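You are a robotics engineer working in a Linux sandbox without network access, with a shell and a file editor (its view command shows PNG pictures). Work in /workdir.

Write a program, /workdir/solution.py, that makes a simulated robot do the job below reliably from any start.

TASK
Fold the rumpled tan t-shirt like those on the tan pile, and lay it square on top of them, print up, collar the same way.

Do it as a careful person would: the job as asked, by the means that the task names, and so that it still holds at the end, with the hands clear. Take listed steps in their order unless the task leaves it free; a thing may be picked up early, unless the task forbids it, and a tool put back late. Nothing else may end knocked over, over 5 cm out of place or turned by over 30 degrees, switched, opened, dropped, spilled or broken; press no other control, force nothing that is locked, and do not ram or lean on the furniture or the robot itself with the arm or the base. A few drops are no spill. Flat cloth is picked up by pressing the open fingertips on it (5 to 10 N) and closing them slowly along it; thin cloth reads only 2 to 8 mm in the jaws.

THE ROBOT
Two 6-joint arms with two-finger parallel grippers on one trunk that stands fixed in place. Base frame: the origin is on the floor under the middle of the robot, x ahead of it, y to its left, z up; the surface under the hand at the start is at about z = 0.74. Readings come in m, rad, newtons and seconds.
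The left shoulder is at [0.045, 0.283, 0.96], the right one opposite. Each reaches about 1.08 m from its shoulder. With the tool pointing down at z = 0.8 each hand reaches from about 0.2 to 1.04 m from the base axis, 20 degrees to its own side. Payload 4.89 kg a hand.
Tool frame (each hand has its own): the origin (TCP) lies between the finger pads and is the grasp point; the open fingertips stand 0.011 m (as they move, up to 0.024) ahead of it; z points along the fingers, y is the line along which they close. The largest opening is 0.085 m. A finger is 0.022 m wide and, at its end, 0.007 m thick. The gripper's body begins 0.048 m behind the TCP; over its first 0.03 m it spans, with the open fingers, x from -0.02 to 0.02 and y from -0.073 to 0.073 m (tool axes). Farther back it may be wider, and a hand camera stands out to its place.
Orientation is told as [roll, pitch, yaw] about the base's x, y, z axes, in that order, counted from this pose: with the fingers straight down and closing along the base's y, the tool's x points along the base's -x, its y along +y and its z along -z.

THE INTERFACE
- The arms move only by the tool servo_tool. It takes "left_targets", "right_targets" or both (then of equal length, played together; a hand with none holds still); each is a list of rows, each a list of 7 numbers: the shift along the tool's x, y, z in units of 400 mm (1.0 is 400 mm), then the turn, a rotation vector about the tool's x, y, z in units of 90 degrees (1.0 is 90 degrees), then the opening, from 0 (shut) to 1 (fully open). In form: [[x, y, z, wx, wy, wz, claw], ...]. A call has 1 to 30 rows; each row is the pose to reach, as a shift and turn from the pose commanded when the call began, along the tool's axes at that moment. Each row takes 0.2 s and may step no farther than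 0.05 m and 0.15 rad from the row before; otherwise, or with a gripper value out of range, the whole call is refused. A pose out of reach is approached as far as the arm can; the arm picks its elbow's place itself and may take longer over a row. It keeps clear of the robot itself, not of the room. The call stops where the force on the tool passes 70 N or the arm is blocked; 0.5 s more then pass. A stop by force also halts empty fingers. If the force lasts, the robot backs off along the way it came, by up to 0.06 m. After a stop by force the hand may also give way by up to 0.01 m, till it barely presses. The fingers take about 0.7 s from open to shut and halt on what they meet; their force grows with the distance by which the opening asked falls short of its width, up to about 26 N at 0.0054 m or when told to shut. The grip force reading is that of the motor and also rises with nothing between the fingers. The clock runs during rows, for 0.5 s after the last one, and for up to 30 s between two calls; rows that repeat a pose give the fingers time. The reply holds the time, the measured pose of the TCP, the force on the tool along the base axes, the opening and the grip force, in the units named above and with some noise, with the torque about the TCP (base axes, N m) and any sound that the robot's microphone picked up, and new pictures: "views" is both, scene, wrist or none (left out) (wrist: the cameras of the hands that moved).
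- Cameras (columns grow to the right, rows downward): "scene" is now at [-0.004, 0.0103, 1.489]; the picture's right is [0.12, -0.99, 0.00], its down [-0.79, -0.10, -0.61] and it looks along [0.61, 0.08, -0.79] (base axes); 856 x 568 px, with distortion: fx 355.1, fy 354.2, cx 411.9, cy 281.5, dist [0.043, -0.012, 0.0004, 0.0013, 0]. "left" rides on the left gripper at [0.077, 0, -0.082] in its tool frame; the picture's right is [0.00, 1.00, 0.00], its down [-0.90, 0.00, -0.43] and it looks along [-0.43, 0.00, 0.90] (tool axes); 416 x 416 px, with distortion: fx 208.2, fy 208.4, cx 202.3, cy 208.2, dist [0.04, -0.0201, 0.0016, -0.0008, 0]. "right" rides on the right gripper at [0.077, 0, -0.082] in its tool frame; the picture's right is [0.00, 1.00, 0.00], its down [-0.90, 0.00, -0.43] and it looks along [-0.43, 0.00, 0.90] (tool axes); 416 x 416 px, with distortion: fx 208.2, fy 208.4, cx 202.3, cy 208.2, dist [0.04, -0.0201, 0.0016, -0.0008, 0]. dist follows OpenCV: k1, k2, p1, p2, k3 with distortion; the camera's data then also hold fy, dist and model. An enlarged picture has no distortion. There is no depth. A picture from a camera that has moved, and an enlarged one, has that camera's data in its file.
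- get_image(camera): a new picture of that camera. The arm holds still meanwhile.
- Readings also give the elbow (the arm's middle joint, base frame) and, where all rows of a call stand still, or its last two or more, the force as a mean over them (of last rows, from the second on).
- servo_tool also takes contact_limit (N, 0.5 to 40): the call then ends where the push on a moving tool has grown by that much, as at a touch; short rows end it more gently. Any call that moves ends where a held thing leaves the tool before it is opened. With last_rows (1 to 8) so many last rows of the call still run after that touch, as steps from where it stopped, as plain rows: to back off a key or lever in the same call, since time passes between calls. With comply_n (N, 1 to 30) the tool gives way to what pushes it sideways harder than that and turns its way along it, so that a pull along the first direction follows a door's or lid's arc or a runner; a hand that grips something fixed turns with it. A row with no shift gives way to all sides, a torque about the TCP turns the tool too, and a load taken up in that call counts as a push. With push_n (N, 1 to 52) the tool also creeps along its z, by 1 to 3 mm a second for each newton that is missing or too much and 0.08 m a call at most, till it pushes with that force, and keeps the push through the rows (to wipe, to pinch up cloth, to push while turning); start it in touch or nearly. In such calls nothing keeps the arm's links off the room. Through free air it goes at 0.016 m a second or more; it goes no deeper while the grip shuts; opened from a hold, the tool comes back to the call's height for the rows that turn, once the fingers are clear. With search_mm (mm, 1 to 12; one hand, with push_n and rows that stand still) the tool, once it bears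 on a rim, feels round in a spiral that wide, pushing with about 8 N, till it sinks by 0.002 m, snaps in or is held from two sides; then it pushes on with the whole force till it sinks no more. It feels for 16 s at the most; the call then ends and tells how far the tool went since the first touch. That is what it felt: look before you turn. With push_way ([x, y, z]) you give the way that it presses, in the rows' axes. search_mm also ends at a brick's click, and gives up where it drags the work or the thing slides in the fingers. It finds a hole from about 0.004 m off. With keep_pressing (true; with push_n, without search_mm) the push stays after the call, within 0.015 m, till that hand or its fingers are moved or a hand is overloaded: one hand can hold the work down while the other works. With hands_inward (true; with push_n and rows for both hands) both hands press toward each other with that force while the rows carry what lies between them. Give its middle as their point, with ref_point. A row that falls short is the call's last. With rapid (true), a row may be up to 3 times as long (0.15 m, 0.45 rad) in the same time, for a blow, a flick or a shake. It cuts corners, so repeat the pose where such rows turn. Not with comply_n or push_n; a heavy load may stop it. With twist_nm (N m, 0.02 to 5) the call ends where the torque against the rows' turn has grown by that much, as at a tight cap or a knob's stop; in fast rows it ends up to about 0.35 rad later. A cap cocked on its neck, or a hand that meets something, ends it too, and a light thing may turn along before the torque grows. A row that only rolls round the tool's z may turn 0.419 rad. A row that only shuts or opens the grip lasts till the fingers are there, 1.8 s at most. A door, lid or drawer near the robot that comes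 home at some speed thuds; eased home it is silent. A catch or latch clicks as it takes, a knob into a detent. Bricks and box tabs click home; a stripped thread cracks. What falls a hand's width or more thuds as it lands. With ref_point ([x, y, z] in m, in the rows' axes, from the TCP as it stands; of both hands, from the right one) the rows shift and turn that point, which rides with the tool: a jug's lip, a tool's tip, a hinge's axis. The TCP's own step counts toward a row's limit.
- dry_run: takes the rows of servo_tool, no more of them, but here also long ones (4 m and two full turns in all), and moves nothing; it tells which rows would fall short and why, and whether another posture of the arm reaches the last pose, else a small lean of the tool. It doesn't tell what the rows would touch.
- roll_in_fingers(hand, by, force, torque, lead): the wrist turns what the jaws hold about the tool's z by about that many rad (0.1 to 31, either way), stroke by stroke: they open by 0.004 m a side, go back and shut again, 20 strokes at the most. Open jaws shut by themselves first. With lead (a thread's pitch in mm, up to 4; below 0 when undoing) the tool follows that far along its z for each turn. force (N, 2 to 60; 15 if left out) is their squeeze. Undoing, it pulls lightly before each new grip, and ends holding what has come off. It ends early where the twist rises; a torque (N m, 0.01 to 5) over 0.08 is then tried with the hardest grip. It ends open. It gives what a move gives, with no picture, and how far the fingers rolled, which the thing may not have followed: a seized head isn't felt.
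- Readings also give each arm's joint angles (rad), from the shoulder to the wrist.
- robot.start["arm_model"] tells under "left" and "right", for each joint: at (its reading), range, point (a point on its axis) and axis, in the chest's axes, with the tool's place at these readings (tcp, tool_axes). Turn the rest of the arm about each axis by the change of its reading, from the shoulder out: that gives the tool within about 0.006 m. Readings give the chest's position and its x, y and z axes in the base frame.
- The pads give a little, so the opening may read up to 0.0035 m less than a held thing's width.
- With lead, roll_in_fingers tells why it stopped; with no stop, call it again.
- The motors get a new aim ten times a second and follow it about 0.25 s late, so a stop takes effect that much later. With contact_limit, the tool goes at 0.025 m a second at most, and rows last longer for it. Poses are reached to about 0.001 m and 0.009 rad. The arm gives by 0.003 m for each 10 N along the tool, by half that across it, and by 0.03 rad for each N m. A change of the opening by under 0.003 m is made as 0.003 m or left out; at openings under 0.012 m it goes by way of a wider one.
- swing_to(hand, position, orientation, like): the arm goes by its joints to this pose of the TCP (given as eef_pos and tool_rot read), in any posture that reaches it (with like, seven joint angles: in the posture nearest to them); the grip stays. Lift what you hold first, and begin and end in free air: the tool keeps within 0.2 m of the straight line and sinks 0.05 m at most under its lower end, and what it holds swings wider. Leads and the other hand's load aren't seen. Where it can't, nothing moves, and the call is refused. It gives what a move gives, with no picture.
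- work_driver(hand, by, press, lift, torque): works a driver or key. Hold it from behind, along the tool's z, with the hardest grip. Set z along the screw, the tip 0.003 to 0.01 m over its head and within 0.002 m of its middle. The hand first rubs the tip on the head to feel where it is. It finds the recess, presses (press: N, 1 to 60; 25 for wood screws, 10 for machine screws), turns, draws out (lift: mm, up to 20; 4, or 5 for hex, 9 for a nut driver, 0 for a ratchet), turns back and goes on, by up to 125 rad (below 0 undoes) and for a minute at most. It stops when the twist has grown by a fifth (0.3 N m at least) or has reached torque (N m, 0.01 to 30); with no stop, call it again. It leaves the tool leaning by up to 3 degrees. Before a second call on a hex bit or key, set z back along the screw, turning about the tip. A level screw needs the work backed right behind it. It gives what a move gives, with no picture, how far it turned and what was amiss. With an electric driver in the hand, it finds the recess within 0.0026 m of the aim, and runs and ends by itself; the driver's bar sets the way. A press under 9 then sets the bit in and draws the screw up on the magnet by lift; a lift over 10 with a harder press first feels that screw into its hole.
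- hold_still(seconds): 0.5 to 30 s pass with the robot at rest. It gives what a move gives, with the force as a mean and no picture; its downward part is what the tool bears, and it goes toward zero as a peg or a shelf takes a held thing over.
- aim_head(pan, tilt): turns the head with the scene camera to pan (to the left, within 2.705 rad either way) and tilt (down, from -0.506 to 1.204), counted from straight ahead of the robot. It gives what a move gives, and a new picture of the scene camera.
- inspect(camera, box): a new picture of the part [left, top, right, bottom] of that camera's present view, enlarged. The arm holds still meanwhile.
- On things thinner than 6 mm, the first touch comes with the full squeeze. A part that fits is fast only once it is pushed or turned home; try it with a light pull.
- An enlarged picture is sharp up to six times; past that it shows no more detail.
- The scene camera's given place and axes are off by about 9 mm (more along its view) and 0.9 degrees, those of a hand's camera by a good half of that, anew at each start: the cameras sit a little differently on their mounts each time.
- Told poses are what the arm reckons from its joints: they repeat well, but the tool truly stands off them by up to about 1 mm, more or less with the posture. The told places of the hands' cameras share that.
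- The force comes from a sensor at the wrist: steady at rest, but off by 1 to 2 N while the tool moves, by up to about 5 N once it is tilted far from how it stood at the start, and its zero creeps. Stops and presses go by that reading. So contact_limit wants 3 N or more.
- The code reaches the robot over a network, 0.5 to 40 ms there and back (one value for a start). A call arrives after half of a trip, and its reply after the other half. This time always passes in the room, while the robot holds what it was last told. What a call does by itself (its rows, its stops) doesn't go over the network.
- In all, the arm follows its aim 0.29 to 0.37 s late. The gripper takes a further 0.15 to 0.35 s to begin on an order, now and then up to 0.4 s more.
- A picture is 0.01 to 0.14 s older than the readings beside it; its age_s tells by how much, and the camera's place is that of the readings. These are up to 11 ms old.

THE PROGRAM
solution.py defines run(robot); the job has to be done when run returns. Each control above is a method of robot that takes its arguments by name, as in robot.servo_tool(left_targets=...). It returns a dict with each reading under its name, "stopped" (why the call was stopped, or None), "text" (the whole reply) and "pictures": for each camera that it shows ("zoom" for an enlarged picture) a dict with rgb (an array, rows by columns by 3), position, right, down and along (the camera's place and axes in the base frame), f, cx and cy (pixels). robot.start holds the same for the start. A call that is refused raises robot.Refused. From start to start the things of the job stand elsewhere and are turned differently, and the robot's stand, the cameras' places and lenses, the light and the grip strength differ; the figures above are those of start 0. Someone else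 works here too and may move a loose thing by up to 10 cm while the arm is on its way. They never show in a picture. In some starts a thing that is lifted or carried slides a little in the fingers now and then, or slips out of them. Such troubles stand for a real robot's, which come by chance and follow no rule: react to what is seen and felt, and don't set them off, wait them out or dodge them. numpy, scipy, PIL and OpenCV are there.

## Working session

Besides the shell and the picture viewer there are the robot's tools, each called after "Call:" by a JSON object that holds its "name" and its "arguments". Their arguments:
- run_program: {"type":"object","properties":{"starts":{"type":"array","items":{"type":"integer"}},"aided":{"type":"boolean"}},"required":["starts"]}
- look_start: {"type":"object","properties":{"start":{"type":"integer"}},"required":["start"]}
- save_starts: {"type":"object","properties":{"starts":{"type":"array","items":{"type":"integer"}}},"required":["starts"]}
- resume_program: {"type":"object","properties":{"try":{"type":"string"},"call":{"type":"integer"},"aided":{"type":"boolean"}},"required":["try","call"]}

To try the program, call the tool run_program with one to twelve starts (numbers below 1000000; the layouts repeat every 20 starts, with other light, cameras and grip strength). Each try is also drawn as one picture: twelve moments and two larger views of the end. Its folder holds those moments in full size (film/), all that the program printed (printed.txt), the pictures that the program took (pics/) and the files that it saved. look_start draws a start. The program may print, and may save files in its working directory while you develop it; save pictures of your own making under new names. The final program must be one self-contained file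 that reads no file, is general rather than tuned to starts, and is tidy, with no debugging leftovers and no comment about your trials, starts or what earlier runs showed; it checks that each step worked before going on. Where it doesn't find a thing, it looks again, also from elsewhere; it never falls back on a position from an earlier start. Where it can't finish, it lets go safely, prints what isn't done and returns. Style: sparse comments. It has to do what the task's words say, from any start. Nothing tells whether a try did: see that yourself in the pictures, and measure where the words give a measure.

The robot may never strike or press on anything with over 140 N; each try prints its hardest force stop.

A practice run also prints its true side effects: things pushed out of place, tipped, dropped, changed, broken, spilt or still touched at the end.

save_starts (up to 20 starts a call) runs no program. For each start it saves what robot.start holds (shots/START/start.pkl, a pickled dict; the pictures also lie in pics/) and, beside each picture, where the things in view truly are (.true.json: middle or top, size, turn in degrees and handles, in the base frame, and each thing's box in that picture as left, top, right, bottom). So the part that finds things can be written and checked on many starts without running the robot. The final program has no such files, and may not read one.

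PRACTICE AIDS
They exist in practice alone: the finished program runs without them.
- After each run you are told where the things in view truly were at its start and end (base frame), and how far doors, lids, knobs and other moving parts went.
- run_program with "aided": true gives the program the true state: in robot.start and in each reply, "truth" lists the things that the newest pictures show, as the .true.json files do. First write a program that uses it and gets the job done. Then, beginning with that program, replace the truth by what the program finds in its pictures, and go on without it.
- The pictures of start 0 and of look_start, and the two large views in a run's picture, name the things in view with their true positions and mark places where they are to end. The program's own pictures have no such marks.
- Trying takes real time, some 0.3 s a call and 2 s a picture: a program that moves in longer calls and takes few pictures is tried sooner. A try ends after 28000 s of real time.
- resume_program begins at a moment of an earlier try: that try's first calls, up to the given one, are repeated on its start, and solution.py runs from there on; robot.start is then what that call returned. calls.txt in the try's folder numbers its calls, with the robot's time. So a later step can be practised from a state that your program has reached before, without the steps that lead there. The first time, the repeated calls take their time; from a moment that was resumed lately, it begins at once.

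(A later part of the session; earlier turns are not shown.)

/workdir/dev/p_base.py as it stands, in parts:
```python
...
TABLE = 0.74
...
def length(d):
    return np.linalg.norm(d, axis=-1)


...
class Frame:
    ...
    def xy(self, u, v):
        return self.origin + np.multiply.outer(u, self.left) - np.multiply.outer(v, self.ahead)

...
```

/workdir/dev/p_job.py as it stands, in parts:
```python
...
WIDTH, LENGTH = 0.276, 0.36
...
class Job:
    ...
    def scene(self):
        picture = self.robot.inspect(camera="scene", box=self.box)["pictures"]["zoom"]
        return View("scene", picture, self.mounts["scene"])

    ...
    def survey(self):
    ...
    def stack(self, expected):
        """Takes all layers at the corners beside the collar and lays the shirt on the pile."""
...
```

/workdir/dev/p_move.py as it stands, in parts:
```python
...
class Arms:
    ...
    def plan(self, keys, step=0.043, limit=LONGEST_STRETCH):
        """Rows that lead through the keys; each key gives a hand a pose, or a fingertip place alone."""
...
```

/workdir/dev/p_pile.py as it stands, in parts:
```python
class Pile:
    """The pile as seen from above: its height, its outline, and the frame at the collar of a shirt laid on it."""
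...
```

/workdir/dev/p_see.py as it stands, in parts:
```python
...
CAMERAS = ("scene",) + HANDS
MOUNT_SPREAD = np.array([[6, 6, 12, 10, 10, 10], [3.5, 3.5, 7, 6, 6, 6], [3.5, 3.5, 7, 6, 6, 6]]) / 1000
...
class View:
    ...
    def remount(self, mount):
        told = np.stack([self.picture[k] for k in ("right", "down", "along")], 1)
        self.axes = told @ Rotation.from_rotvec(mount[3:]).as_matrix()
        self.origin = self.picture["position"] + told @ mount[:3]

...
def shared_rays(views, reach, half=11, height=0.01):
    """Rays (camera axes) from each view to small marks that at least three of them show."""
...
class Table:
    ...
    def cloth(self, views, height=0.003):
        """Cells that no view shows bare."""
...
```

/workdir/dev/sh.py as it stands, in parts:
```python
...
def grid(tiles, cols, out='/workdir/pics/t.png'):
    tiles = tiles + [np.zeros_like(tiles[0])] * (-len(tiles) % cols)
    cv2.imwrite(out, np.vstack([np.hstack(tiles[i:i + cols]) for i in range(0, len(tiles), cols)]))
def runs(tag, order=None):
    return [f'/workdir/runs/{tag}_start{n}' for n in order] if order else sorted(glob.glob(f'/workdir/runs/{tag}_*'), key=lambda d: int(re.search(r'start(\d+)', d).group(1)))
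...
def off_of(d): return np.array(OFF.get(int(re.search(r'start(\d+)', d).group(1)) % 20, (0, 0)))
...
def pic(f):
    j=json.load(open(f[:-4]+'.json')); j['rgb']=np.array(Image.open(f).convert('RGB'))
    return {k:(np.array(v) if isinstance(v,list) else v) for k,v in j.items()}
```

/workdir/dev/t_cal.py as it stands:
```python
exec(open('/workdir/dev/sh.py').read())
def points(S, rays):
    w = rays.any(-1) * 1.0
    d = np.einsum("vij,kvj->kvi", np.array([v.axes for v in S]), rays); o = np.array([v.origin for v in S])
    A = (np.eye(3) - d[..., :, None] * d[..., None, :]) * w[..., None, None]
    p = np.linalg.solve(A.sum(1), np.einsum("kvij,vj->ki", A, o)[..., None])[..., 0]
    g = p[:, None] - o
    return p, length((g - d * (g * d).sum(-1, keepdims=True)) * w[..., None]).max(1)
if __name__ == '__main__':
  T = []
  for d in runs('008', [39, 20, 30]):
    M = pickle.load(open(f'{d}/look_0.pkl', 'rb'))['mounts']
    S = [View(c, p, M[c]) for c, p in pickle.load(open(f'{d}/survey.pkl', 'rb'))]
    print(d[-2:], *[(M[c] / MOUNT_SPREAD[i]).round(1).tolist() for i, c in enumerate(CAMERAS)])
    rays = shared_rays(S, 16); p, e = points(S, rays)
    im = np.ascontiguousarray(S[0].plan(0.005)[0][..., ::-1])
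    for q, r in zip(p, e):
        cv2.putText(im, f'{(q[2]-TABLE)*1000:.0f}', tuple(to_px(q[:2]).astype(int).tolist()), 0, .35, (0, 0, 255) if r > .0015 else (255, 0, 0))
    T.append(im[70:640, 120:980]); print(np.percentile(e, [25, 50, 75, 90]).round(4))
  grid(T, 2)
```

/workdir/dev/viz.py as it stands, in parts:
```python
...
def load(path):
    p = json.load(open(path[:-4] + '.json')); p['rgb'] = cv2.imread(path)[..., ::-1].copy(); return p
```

View /workdir/pics/t.png

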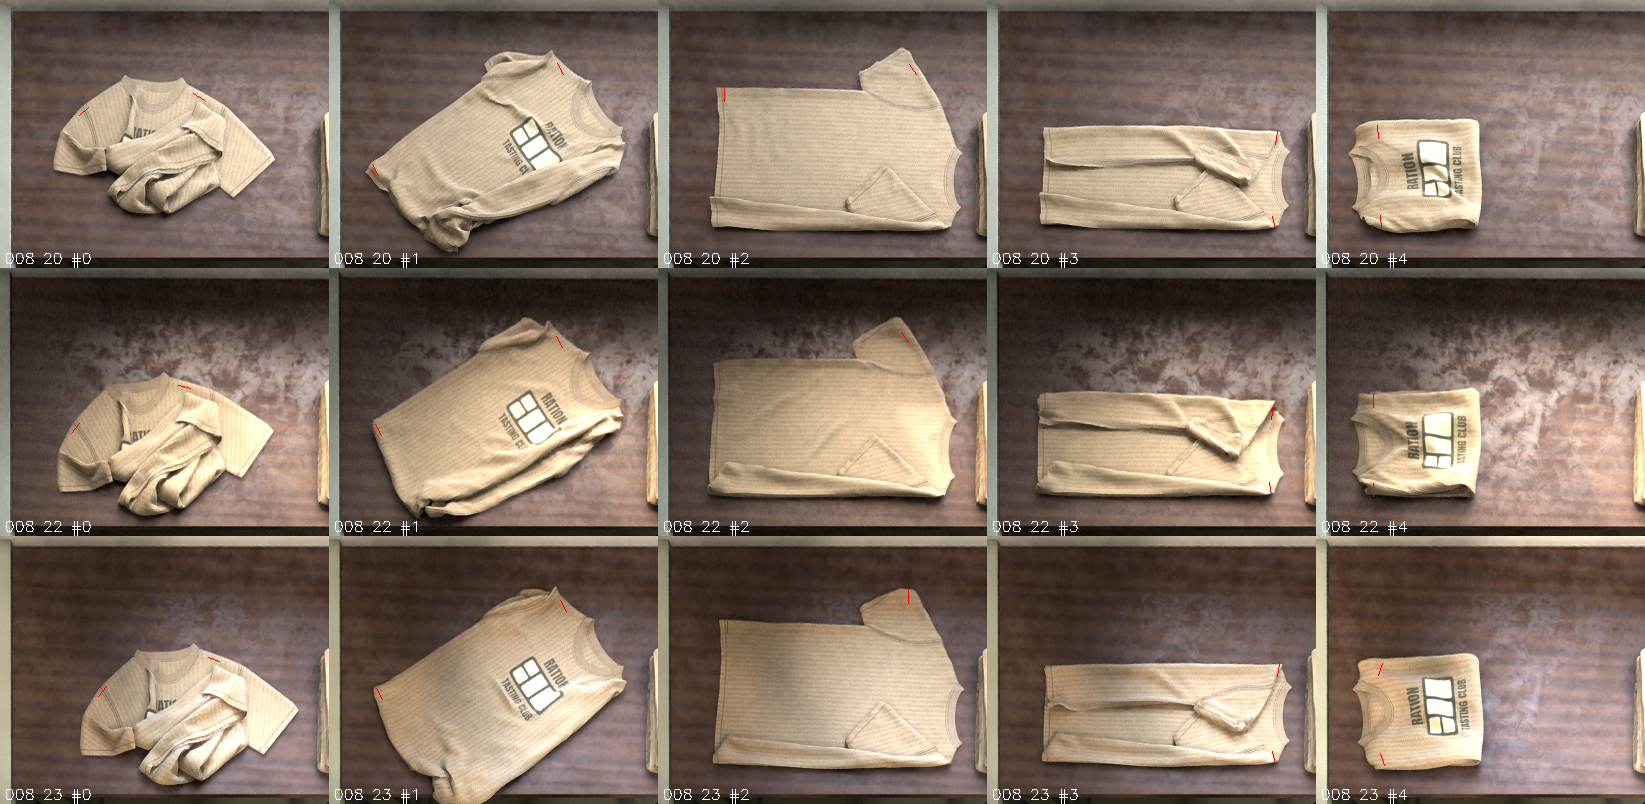

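View /workdir/pics/t2.png

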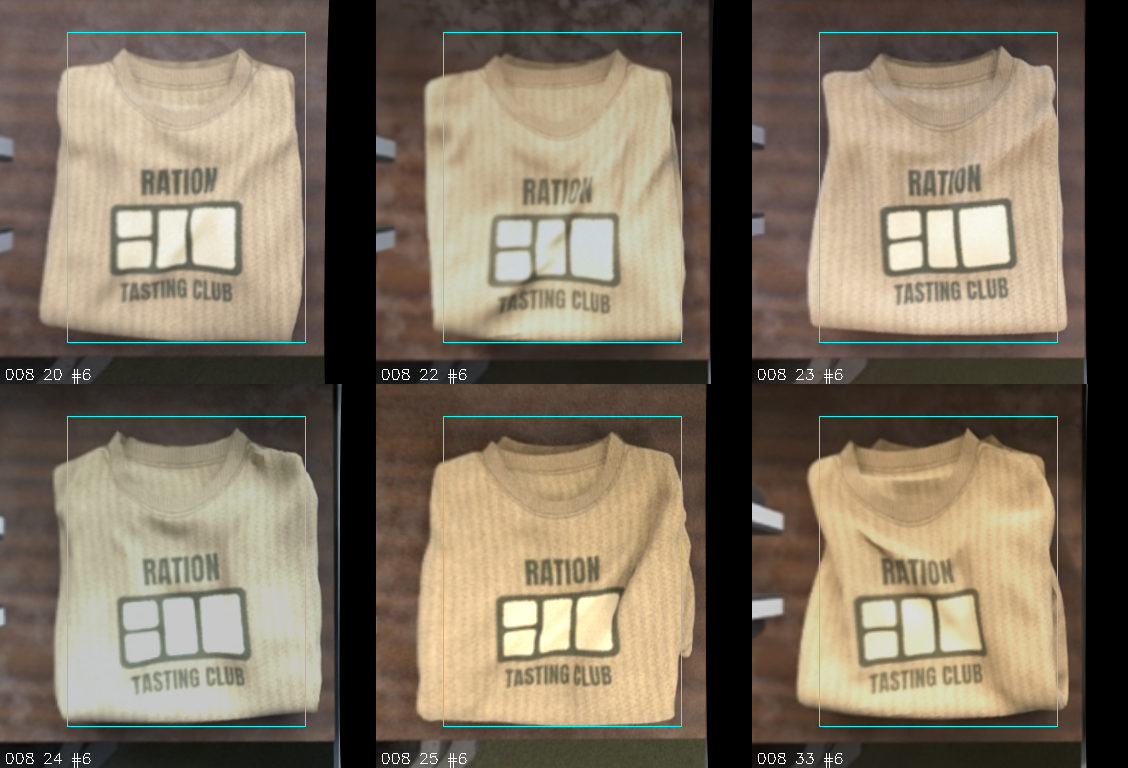

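```bash
cd /workdir; cat > /tmp/b.py <<'E'
exec(open('/workdir/dev/t_cal.py').read().split("if __name__")[0])
import time
def fit2(views, plan=((24,(0.008,0.008,0.004,0.004,0.002)),(24,(0.004,0.002,0.002,0.001)),(16,(0.002,0.001,0.001))), power=2, verbose=False):
    def meet(x, rays, weight):
        mounts = dict(zip(CAMERAS, x.reshape(3, 6) * MOUNT_SPREAD))
        for view in views:
            view.remount(mounts[view.camera])
        d = np.einsum("vij,kvj->kvi", np.array([view.axes for view in views]), rays)
        origins = np.array([view.origin for view in views])
        across = (np.eye(3) - d[..., :, None] * d[..., None, :]) * weight[..., None, None]
        points = np.linalg.solve(across.sum(1), np.einsum("kvij,vj->ki", across, origins)[..., None])[..., 0]
        gaps = points[:, None] - origins
        return points[:, 2], (gaps - d * (gaps * d).sum(-1, keepdims=True)) * (weight > 0)[..., None]
    def errors(x):
        heights, gaps = meet(x, rays, weight)
        sag = heights[flat].mean() - TABLE - 0.003
        return np.r_[(gaps * np.sqrt(weight)[..., None]).ravel() / 0.002, x, sag / 0.0007]
    x = np.zeros(18)
    for reach, scales in plan:
        rays = shared_rays(views, reach)
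        weight = rays.any(-1) * 1.0
        if verbose: print('rays', len(rays), rays.any(-1).sum(0))
        for scale in scales:
            heights, gaps = meet(x, rays, weight)
            sure = length(gaps).max(1) <= max(2 * scale, np.median(length(gaps).max(1)))
            flat = sure & (abs(heights - np.percentile(heights[sure], 25, method="nearest")) < 0.003)
            weight = rays.any(-1) / (1 + (length(gaps) / scale) ** 2) ** power
            now = errors(x)
            slopes = np.stack([(errors(x + 0.01 * e) - now) / 0.01 for e in np.eye(18)], 1)
            x = x - np.linalg.lstsq(slopes, now, rcond=None)[0]
            if verbose:
                h,g=meet(x,rays,weight); g=length(g); print(scale, x.round(1).tolist(), [round(float(np.median(g[:,i][rays[:,i].any(-1)]))*1000,1) for i in range(len(views))], flat.sum())
        meet(x, rays, weight)
    return x
if __name__=='__main__':
    for d in runs('008',[39,20]):
        S = [View(c, p, np.zeros(6)) for c, p in pickle.load(open(f'{d}/survey.pkl', 'rb'))]
        print(d, [round(v.picture.get('age_s',-1),2) for v in S])
        fit2(S, verbose=True)
E
python /tmp/b.py; head -8 runs/008_start39/log.txt | cut -c1-200
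```

```text
/workdir/runs/008_start39 [0.03, 0.05, 0.05, 0.04, 0.04, 0.02, 0.02, 0.02, 0.02]
rays 84 [84 30 58 18 12 22 28 37 29]
0.008 [-0.3, 0.5, 0.7, -0.0, 0.5, -1.2, 0.4, -0.8, 0.5, -0.7, 1.1, -0.7, 0.6, -0.4, 2.9, -0.6, 0.9, -1.9] [0.9, 1.1, 1.0, 0.9, 0.8, 1.5, 0.3, 1.2, 0.3] 10
0.008 [0.2, 0.5, 0.7, 0.0, 0.2, -1.5, 0.4, -0.8, 0.5, -0.7, 1.1, -0.9, 0.4, -0.4, 3.1, -0.8, 1.2, -2.3] [0.8, 0.9, 0.5, 0.8, 0.6, 1.3, 0.3, 1.0, 0.4] 10
0.004 [0.5, 0.5, 0.7, 0.0, 0.0, -1.4, 0.5, -0.7, 0.5, -0.6, 1.0, -0.8, 0.4, -0.4, 3.0, -0.8, 1.2, -2.2] [0.7, 0.7, 0.5, 0.6, 0.5, 1.2, 0.3, 1.0, 0.4] 9
0.004 [0.6, 0.5, 0.7, 0.0, 0.0, -1.4, 0.6, -0.7, 0.5, -0.6, 1.0, -0.8, 0.4, -0.4, 3.1, -0.8, 1.2, -2.2] [0.7, 0.7, 0.4, 0.6, 0.5, 1.3, 0.3, 0.9, 0.4] 10
0.002 [0.5, 0.4, 0.7, -0.0, 0.0, -1.4, 0.6, -0.6, 0.7, -0.4, 0.9, -0.8, 0.3, -0.4, 3.1, -0.7, 1.2, -2.1] [0.6, 0.6, 0.4, 0.5, 0.4, 1.0, 0.2, 0.7, 0.4] 9
rays 85 [85 34 62 15 11 18 26 37 30]
0.004 [0.5, 0.4, 0.8, -0.1, 0.0, -1.3, 0.5, -0.7, 0.7, -0.5, 1.0, -0.8, 0.4, -0.6, 3.2, -0.8, 1.2, -2.1] [0.6, 0.7, 0.5, 0.8, 0.6, 1.3, 0.2, 0.7, 0.4] 13
0.002 [0.4, 0.3, 0.8, -0.1, 0.1, -1.3, 0.6, -0.7, 0.8, -0.4, 1.0, -0.9, 0.4, -0.6, 3.2, -0.8, 1.2, -2.0] [0.5, 0.6, 0.4, 0.8, 0.4, 1.1, 0.2, 0.5, 0.4] 10
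0.002 [0.4, 0.3, 0.8, -0.1, 0.1, -1.3, 0.6, -0.7, 0.8, -0.4, 0.9, -0.8, 0.4, -0.6, 3.2, -0.8, 1.2, -1.9] [0.5, 0.6, 0.4, 0.7, 0.4, 0.8, 0.2, 0.5, 0.4] 10
0.001 [0.2, 0.3, 0.7, -0.1, 0.2, -1.2, 0.6, -0.6, 0.7, -0.5, 1.0, -0.7, 0.4, -0.5, 3.1, -0.8, 1.2, -1.8] [0.4, 0.5, 0.4, 0.6, 0.3, 0.7, 0.2, 0.5, 0.5] 4
rays 86 [86 31 60 17 12 16 29 39 32]
0.002 [0.4, 0.3, 0.8, -0.1, 0.1, -1.3, 0.6, -0.8, 0.8, -0.5, 1.0, -0.9, 0.4, -0.5, 3.2, -0.7, 1.2, -2.1] [0.5, 0.6, 0.3, 1.3, 0.4, 1.0, 0.2, 0.7, 0.4] 9
0.001 [0.1, 0.2, 1.0, -0.5, 0.3, -1.4, 0.5, -0.9, 1.2, -0.1, 1.1, -1.0, 0.4, -0.8, 3.6, -0.6, 1.2, -2.0] [0.5, 0.5, 0.4, 1.4, 0.4, 0.6, 0.2, 0.6, 0.4] 4
0.001 [0.2, 0.5, 1.2, -0.4, 0.2, -1.3, 0.9, -1.3, 1.7, -0.1, 0.7, -1.0, 0.4, -1.2, 4.1, -0.6, 1.1, -1.8] [0.5, 0.5, 0.5, 1.3, 0.4, 0.3, 0.2, 0.5, 0.5] 2
/workdir/runs/008_start20 [0.05, 0.03, 0.05, 0.03, 0.05, 0.03, 0.04, 0.05, 0.04]
rays 132 [132  49  91  23  34  35  34  58  44]
0.008 [-0.1, -0.5, 0.2, 1.2, -0.0, 0.2, -0.9, 0.4, -0.3, -0.4, 1.7, 0.9, -0.3, 0.2, 0.8, -1.2, -1.0, 0.4] [0.5, 0.7, 0.5, 0.5, 0.6, 0.5, 0.4, 0.6, 0.4] 15
0.008 [-0.2, -0.5, 0.2, 1.2, 0.0, 0.3, -1.0, 0.4, -0.4, -0.5, 1.8, 1.0, -0.3, 0.1, 0.8, -1.3, -1.1, 0.5] [0.4, 0.7, 0.4, 0.5, 0.6, 0.4, 0.3, 0.6, 0.4] 30
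0.004 [-0.3, -0.4, 0.2, 1.3, 0.1, 0.2, -0.9, 0.4, -0.3, -0.5, 1.8, 1.0, -0.3, 0.2, 0.8, -1.2, -1.1, 0.5] [0.4, 0.7, 0.4, 0.5, 0.5, 0.4, 0.3, 0.7, 0.4] 30
0.004 [-0.3, -0.4, 0.2, 1.3, 0.1, 0.2, -0.9, 0.4, -0.3, -0.5, 1.8, 1.0, -0.3, 0.2, 0.8, -1.2, -1.1, 0.5] [0.4, 0.7, 0.4, 0.5, 0.5, 0.4, 0.3, 0.6, 0.4] 31
0.002 [-0.3, -0.4, 0.2, 1.3, 0.1, 0.2, -0.9, 0.5, -0.4, -0.5, 1.7, 0.9, -0.3, 0.3, 0.8, -1.2, -1.1, 0.5] [0.4, 0.7, 0.4, 0.5, 0.5, 0.5, 0.3, 0.6, 0.3] 30
rays 128 [128  49  82  22  31  41  32  51  37]
0.004 [-0.3, -0.4, 0.3, 1.3, 0.1, 0.2, -1.0, 0.4, -0.3, -0.4, 1.8, 1.0, -0.3, 0.2, 0.9, -1.2, -1.1, 0.4] [0.5, 0.4, 0.4, 0.5, 0.6, 0.4, 0.3, 0.7, 0.3] 28
0.002 [-0.3, -0.4, 0.3, 1.3, 0.1, 0.2, -0.9, 0.4, -0.3, -0.4, 1.8, 1.0, -0.3, 0.2, 0.9, -1.1, -1.1, 0.4] [0.4, 0.4, 0.3, 0.4, 0.5, 0.4, 0.3, 0.6, 0.3] 29
0.002 [-0.3, -0.4, 0.3, 1.3, 0.1, 0.2, -0.9, 0.4, -0.3, -0.4, 1.7, 1.0, -0.3, 0.3, 0.9, -1.1, -1.1, 0.4] [0.4, 0.4, 0.3, 0.4, 0.5, 0.4, 0.3, 0.6, 0.3] 31
0.001 [-0.3, -0.5, 0.2, 1.2, 0.1, 0.2, -0.8, 0.5, -0.3, -0.3, 1.6, 0.9, -0.3, 0.4, 0.8, -1.1, -1.1, 0.4] [0.3, 0.4, 0.3, 0.4, 0.5, 0.3, 0.3, 0.5, 0.3] 31
rays 111 [111  43  76  22  27  27  14  48  35]
0.002 [-0.4, -0.5, 0.3, 1.2, 0.1, 0.2, -0.8, 0.4, -0.3, -0.4, 1.7, 1.0, -0.2, 0.3, 0.9, -1.1, -1.1, 0.4] [0.4, 0.4, 0.3, 0.5, 0.5, 0.2, 0.4, 0.6, 0.3] 26
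0.001 [-0.3, -0.5, 0.3, 1.2, 0.1, 0.2, -0.7, 0.4, -0.2, -0.3, 1.5, 0.9, -0.3, 0.4, 0.9, -1.0, -1.1, 0.4] [0.4, 0.4, 0.3, 0.5, 0.4, 0.3, 0.4, 0.5, 0.3] 26
0.001 [-0.3, -0.6, 0.3, 1.2, 0.1, 0.2, -0.7, 0.5, -0.3, -0.3, 1.5, 0.8, -0.3, 0.4, 0.9, -1.0, -1.1, 0.4] [0.3, 0.3, 0.3, 0.5, 0.5, 0.2, 0.4, 0.4, 0.3] 24
{'u1': 0.19, 'pull': 1.5, 'u2': 0.153, 'rise2': 0, 'drag2': 0.03, 'sweep2': 0.025, 'u3': 'tip', 'twist3': 1, 'taut3': 0.022, 'arc3': 0.4, 'slant4': 0.2, 'bite4': 0.026, 'taut4': 0.004, 'hem': 0.05, 'a
2 survey/views_from/travel t=3.0 real=6 | l [0.477, 0.26, 1.157] F=[-0.2, -0.2, -0.6] o=85.3 g=0.0 | r [0.477, -0.28, 1.158] F=[-0.1, 0.0, -0.5] o=85.3 g=0.0 
4 survey/views_from/travel t=6.0 real=13 | l [0.61, 0.12, 1.018] F=[-0.6, -0.7, -0.2] o=85.3 g=0.0 | r [0.56, -0.26, 1.018] F=[-0.7, -0.1, 0.5] o=85.3 g=0.0 
5 survey/views_from/travel t=8.8 real=19 | l [0.618, 0.146, 1.078] F=[-0.3, 0.4, 0.2] o=85.3 g=0.0 | r [0.6, -0.502, 1.078] F=[-0.2, -0.2, -0.2] o=85.3 g=0.0 
6 survey/views_from/travel t=12.9 real=26 | l [0.588, -0.022, 0.988] F=[-0.3, 0.9, -0.7] o=85.3 g=0.0 | r [0.539, -0.438, 1.017] F=[0.1, -0.2, 0.2] o=85.3 g=0.1 
7 find_pile/views_from/travel t=17.6 real=35 | l [0.588, -0.021, 0.988] F=[-0.4, 0.2, 0.0] o=85.3 g=0.1 | r [0.604, -0.537, 1.159] F=[-0.1, -0.1, -0.4] o=85.3 g=0.0 
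PILE 0.024 [0.28853777050971985, 0.35942402482032776] [ 0.78930743 -0.55657221] 0.023524773414889566 TABLE 0.3644999861717224 1.0529999732971191 0.43050000071525574
8 look/views_from/travel t=20.7 real=40 | l [0.763, 0.215, 1.157] F=[0.3, -0.1, -0.6] o=85.3 g=0.0 | r [0.766, -0.202, 1.157] F=[0.0, -0.5, -0.4] o=85.3 g=0.1 
```

```bash
cd /workdir; ls runs/008_start39/pics | head -20; cat > /tmp/b.py <<'E'
exec(open('/workdir/dev/t_cal.py').read().split("if __name__")[0])
exec(open('/workdir/dev/p_pile.py').read()); LENGTH=.36
def fit2(views, pct, off, band=.003, sig=.0007):
    def meet(x, rays, weight):
        mounts = dict(zip(CAMERAS, x.reshape(3, 6) * MOUNT_SPREAD))
        for view in views:
            view.remount(mounts[view.camera])
        d = np.einsum("vij,kvj->kvi", np.array([view.axes for view in views]), rays)
        origins = np.array([view.origin for view in views])
        across = (np.eye(3) - d[..., :, None] * d[..., None, :]) * weight[..., None, None]
        points = np.linalg.solve(across.sum(1), np.einsum("kvij,vj->ki", across, origins)[..., None])[..., 0]
        gaps = points[:, None] - origins
        return points[:, 2], (gaps - d * (gaps * d).sum(-1, keepdims=True)) * (weight > 0)[..., None]
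    def errors(x):
        heights, gaps = meet(x, rays, weight)
        sag = heights[flat].mean() - TABLE - off
        return np.r_[(gaps * np.sqrt(weight)[..., None]).ravel() / 0.002, x, sag / sig]
    x = np.zeros(18)
    for reach in (24,16):
        rays = shared_rays(views, reach)
        weight = rays.any(-1) * 1.0
        for scale in (0.008, 0.004, 0.002, 0.002):
            heights, gaps = meet(x, rays, weight)
            sure = length(gaps).max(1) <= max(2 * scale, np.median(length(gaps).max(1)))
            flat = sure & (abs(heights - np.percentile(heights[sure], pct, method="nearest")) < band)
            weight = rays.any(-1) / (1 + (length(gaps) / scale) ** 2) ** 2
            now = errors(x)
            slopes = np.stack([(errors(x + 0.01 * e) - now) / 0.01 for e in np.eye(18)], 1)
            x = x - np.linalg.lstsq(slopes, now, rcond=None)[0]
        h,g=meet(x, rays, weight)
    return x, np.percentile(h[sure]-TABLE,[2,5,10,25,50,75])*1000, len(h)
if __name__=='__main__':
    for d in runs('007')+runs('008'):
        S = [View(c, p, np.zeros(6)) for c, p in pickle.load(open(f'{d}/survey.pkl', 'rb'))]
        f=sorted(glob.glob(d+'/pics/*_right.png'))
        f=[g for g in f if length(np.array(json.load(open(g[:-4]+'.json'))['position'])[:2]-off_of(d)-(.516,-.61))<.15 and abs(json.load(open(g[:-4]+'.json'))['position'][2]-1.24)<.02][0]
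        out=[]
        for pct,off in ((25,.003),(10,.001)):
            for v in S: v.remount(np.zeros(6))
            x,h,n=fit2(S,pct,off)
            t=Table(S[0]); t.cloth(S,.02)
            p=Pile(t,View('right',pic(f),x[12:]*MOUNT_SPREAD[2]),S,off_of(d)+(.516,-.563))
            out.append(f"h={p.height:.3f} c={((p.frame.xy(0,.18)-off_of(d)-(.51,-.563))*1000).round().tolist()} sz={(np.array(p.size)*1000).round().tolist()} a={p.frame.heading:.3f} z={x[2::6].round(1).tolist()}")
        print(d[-11:],n,*out,h.round().tolist(),sep=' | ')
E
python /tmp/b.py
```

```text
000_left.json
000_left.png
000_right.json
000_right.png
000_scene.json
000_scene.png
001_scene.json
001_scene.png
002_left.json
002_left.png
002_right.json
002_right.png
003_zoom.json
003_zoom.png
004_left.json
004_left.png
004_right.json
004_right.png
005_left.json
005_left.png
/007_start0 | 138 | h=0.032 c=[2.0, 3.0] sz=[287.0, 358.0] a=0.015 z=[1.0, -1.3, 0.3] | h=0.032 c=[2.0, 3.0] sz=[287.0, 358.0] a=0.015 z=[1.0, -1.3, 0.3] | [-1.0, -0.0, 1.0, 3.0, 11.0, 30.0]
/007_start1 | 92 | h=0.032 c=[-2.0, 3.0] sz=[288.0, 357.0] a=0.030 z=[0.7, -1.6, 2.0] | h=0.034 c=[-1.0, 5.0] sz=[287.0, 355.0] a=0.006 z=[0.6, -1.8, 1.8] | [-1.0, 0.0, 1.0, 5.0, 18.0, 32.0]
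/007_start2 | 126 | h=0.036 c=[1.0, 2.0] sz=[287.0, 357.0] a=0.006 z=[1.6, 1.2, 0.4] | h=0.034 c=[1.0, 2.0] sz=[287.0, 357.0] a=0.006 z=[1.7, 1.5, 0.7] | [-1.0, -0.0, 0.0, 2.0, 6.0, 27.0]
/007_start3 | 98 | h=0.032 c=[1.0, 2.0] sz=[288.0, 358.0] a=0.020 z=[0.1, 0.4, -0.1] | h=0.032 c=[1.0, 0.0] sz=[287.0, 357.0] a=0.034 z=[0.2, 0.6, 0.1] | [-4.0, -3.0, 0.0, 2.0, 17.0, 30.0]
/007_start4 | 123 | h=0.034 c=[-0.0, 1.0] sz=[291.0, 363.0] a=0.034 z=[-1.9, 1.3, -1.2] | h=0.034 c=[-0.0, 2.0] sz=[290.0, 361.0] a=0.024 z=[-1.8, 1.4, -1.1] | [-1.0, -0.0, 0.0, 3.0, 17.0, 34.0]
/007_start5 | 75 | h=0.026 c=[0.0, 3.0] sz=[290.0, 362.0] a=0.021 z=[0.6, -0.8, -0.1] | h=0.030 c=[0.0, 3.0] sz=[291.0, 362.0] a=0.023 z=[0.4, -1.4, -0.6] | [-1.0, 1.0, 2.0, 7.0, 21.0, 33.0]
/007_start8 | 99 | h=0.032 c=[4.0, 1.0] sz=[292.0, 362.0] a=0.021 z=[0.8, 0.6, -1.3] | h=0.030 c=[4.0, 4.0] sz=[293.0, 363.0] a=0.006 z=[0.8, 0.7, -1.2] | [-2.0, -1.0, 0.0, 3.0, 21.0, 31.0]
007_start10 | 116 | h=0.038 c=[1.0, 1.0] sz=[287.0, 359.0] a=0.023 z=[-1.3, -0.0, 0.5] | h=0.036 c=[1.0, 3.0] sz=[287.0, 360.0] a=0.006 z=[-1.2, 0.2, 0.6] | [-0.0, -0.0, 0.0, 2.0, 11.0, 33.0]
007_start12 | 109 | h=0.036 c=[-3.0, 3.0] sz=[286.0, 355.0] a=0.024 z=[-0.3, -0.7, -1.4] | h=0.036 c=[-3.0, 3.0] sz=[285.0, 355.0] a=0.020 z=[-0.3, -0.8, -1.4] | [-2.0, -2.0, 0.0, 3.0, 22.0, 35.0]
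007_start13 | 121 | h=0.036 c=[-0.0, 2.0] sz=[287.0, 358.0] a=0.017 z=[-0.5, -0.5, -1.0] | h=0.036 c=[0.0, 2.0] sz=[287.0, 358.0] a=0.016 z=[-0.4, -0.5, -0.9] | [-1.0, -0.0, 1.0, 2.0, 11.0, 31.0]
007_start15 | 106 | h=0.034 c=[-1.0, -2.0] sz=[290.0, 360.0] a=0.034 z=[-0.6, -0.2, -1.1] | h=0.034 c=[0.0, 1.0] sz=[290.0, 361.0] a=0.007 z=[-0.7, -0.3, -1.2] | [-1.0, -0.0, 0.0, 3.0, 12.0, 33.0]
007_start19 | 81 | h=0.028 c=[-1.0, 6.0] sz=[290.0, 358.0] a=0.017 z=[-0.8, -0.5, 0.8] | h=0.032 c=[-1.0, 6.0] sz=[289.0, 358.0] a=0.015 z=[-1.0, -0.9, 0.5] | [-2.0, -1.0, 1.0, 5.0, 27.0, 32.0]
008_start20 | 119 | h=0.034 c=[1.0, 4.0] sz=[287.0, 357.0] a=0.007 z=[0.3, -0.3, 0.8] | h=0.034 c=[1.0, 3.0] sz=[287.0, 358.0] a=0.015 z=[0.2, -0.5, 0.7] | [-1.0, -0.0, 1.0, 4.0, 15.0, 31.0]
008_start21 | 117 | h=0.036 c=[1.0, 3.0] sz=[288.0, 357.0] a=0.007 z=[0.4, -0.3, -2.6] | h=0.034 c=[1.0, 2.0] sz=[289.0, 358.0] a=0.018 z=[0.5, -0.1, -2.5] | [-0.0, -0.0, 0.0, 2.0, 12.0, 32.0]
008_start22 | 96 | h=0.034 c=[-2.0, 2.0] sz=[288.0, 356.0] a=0.019 z=[-0.1, 0.1, -0.3] | h=0.034 c=[-2.0, 2.0] sz=[288.0, 356.0] a=0.020 z=[-0.1, 0.2, -0.3] | [-1.0, -0.0, 1.0, 3.0, 14.0, 30.0]
008_start23 | 134 | h=0.032 c=[1.0, 4.0] sz=[287.0, 360.0] a=0.006 z=[-1.1, 0.9, -0.3] | h=0.032 c=[0.0, 4.0] sz=[287.0, 358.0] a=0.006 z=[-1.0, 1.0, -0.1] | [-2.0, -0.0, 0.0, 2.0, 13.0, 28.0]
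008_start24 | 94 | h=0.034 c=[1.0, 2.0] sz=[289.0, 359.0] a=0.016 z=[0.2, -1.2, -0.1] | h=0.034 c=[0.0, -1.0] sz=[289.0, 358.0] a=0.036 z=[0.2, -1.3, -0.1] | [-2.0, -2.0, 0.0, 4.0, 20.0, 31.0]
008_start25 | 100 | h=0.032 c=[2.0, 4.0] sz=[290.0, 360.0] a=0.027 z=[-0.7, -0.5, 1.2] | h=0.032 c=[2.0, 5.0] sz=[290.0, 359.0] a=0.023 z=[-0.6, -0.3, 1.4] | [-4.0, -0.0, 1.0, 2.0, 19.0, 31.0]Traceback (most recent call last):
  File "/tmp/b.py", line 34, in <module>
    S = [View(c, p, np.zeros(6)) for c, p in pickle.load(open(f'{d}/survey.pkl', 'rb'))]
                                                         ~~~~^^^^^^^^^^^^^^^^^^^^^^^^^
FileNotFoundError: [Errno 2] No such file or directory: '/workdir/runs/008_start28/survey.pkl'
```

```bash
cd /workdir; sed -i "s/for d in runs('007')+runs('008'):/for d in runs('008',[30,32,33,35,39]):\n        if not os.path.exists(d+'\/survey.pkl'): continue/" /tmp/b.py; python /tmp/b.py; python - <<'E'
import json
t=json.load(open('/workdir/shots/0/pics/000_scene.true.json'))
print(json.dumps(t)[:2500])
E
```

```text
008_start30 | 105 | h=0.034 c=[3.0, 6.0] sz=[287.0, 357.0] a=0.022 z=[2.1, 1.1, 0.6] | h=0.034 c=[4.0, 6.0] sz=[287.0, 356.0] a=0.019 z=[2.2, 1.3, 0.7] | [-1.0, -1.0, 1.0, 2.0, 17.0, 30.0]
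008_start32 | 107 | h=0.038 c=[-4.0, 3.0] sz=[284.0, 355.0] a=0.019 z=[-0.6, 0.2, -0.4] | h=0.038 c=[-4.0, 2.0] sz=[284.0, 355.0] a=0.024 z=[-0.5, 0.2, -0.4] | [-1.0, -1.0, 0.0, 3.0, 19.0, 37.0]
008_start33 | 99 | h=0.032 c=[-1.0, 5.0] sz=[288.0, 358.0] a=0.012 z=[0.6, 0.8, -0.7] | h=0.030 c=[-0.0, 7.0] sz=[288.0, 360.0] a=0.000 z=[0.7, 1.0, -0.5] | [-1.0, -0.0, 0.0, 2.0, 18.0, 30.0]
008_start39 | 82 | h=0.022 c=[-0.0, 2.0] sz=[291.0, 362.0] a=0.023 z=[0.7, 0.8, 3.1] | h=0.026 c=[-1.0, 2.0] sz=[291.0, 360.0] a=0.024 z=[0.6, 0.3, 2.7] | [-4.0, 0.0, 1.0, 7.0, 24.0, 30.0]
{"time_s": 0.0, "things": [{"name": "tan t-shirt", "centre": [0.564, 0.019, 0.751], "corners": [[0.555, -0.3, 0.742], [0.795, 0.122, 0.742], [0.526, 0.321, 0.742], [0.4, 0.0, 0.75]], "top_z": 0.795, "own_corners": [[0.628, -0.031, 0.764], [0.432, 0.141, 0.764], [0.579, -0.287, 0.741], [0.553, 0.323, 0.741]], "lies_open": 0.46, "neck": [0.775, 0.041, 0.742], "box": [320, 220, 565, 341]}, {"name": "folded tan t-shirt", "centre": [0.516, -0.563, 0.769], "size": [0.286, 0.372, 0.02], "yaw": -89.0, "tilt": 0, "foot_top_z": [0.76, 0.779], "box": [614, 262, 759, 399]}, {"name": "folded tan t-shirt", "centre": [0.522, -0.558, 0.749], "size": [0.286, 0.372, 0.02], "yaw": -91.0, "tilt": 0, "foot_top_z": [0.736, 0.762], "box": [611, 271, 708, 405]}]}
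```

```bash
cd /workdir; ls runs/008_start20/pics | grep -E 'zoom|scene' | grep png | tr '\n' ' '; cat > /tmp/a.py <<'E'
exec(open('/workdir/dev/sh.py').read())
d='/workdir/runs/008_start20/pics/'
fs=sorted(glob.glob(d+'*zoom.png')+glob.glob(d+'*scene.png'))
T=[]
for f in fs:
    n=int(os.path.basename(f)[:3])
    if n in (3,9,10,20,35,36,45,54,55,62,63,70):
        im=np.ascontiguousarray(View('scene',pic(f),np.zeros(6)).plan(0.02)[0][60:660:2,80:1000:2,::-1]); cv2.putText(im,os.path.basename(f),(4,20),0,.6,(0,255,0)); T.append(im)
grid(T,4)
E
python /tmp/a.py
```

```text
000_scene.png 001_scene.png 003_zoom.png 012_zoom.png 013_scene.png 018_scene.png 019_scene.png 024_zoom.png 025_scene.png 029_scene.png 036_scene.png 037_scene.png 042_zoom.png 043_scene.png 047_scene.png 052_zoom.png 053_scene.png 058_scene.png 063_zoom.png 064_scene.png 072_scene.png 073_scene.png 082_zoom.png 090_zoom.png 
```

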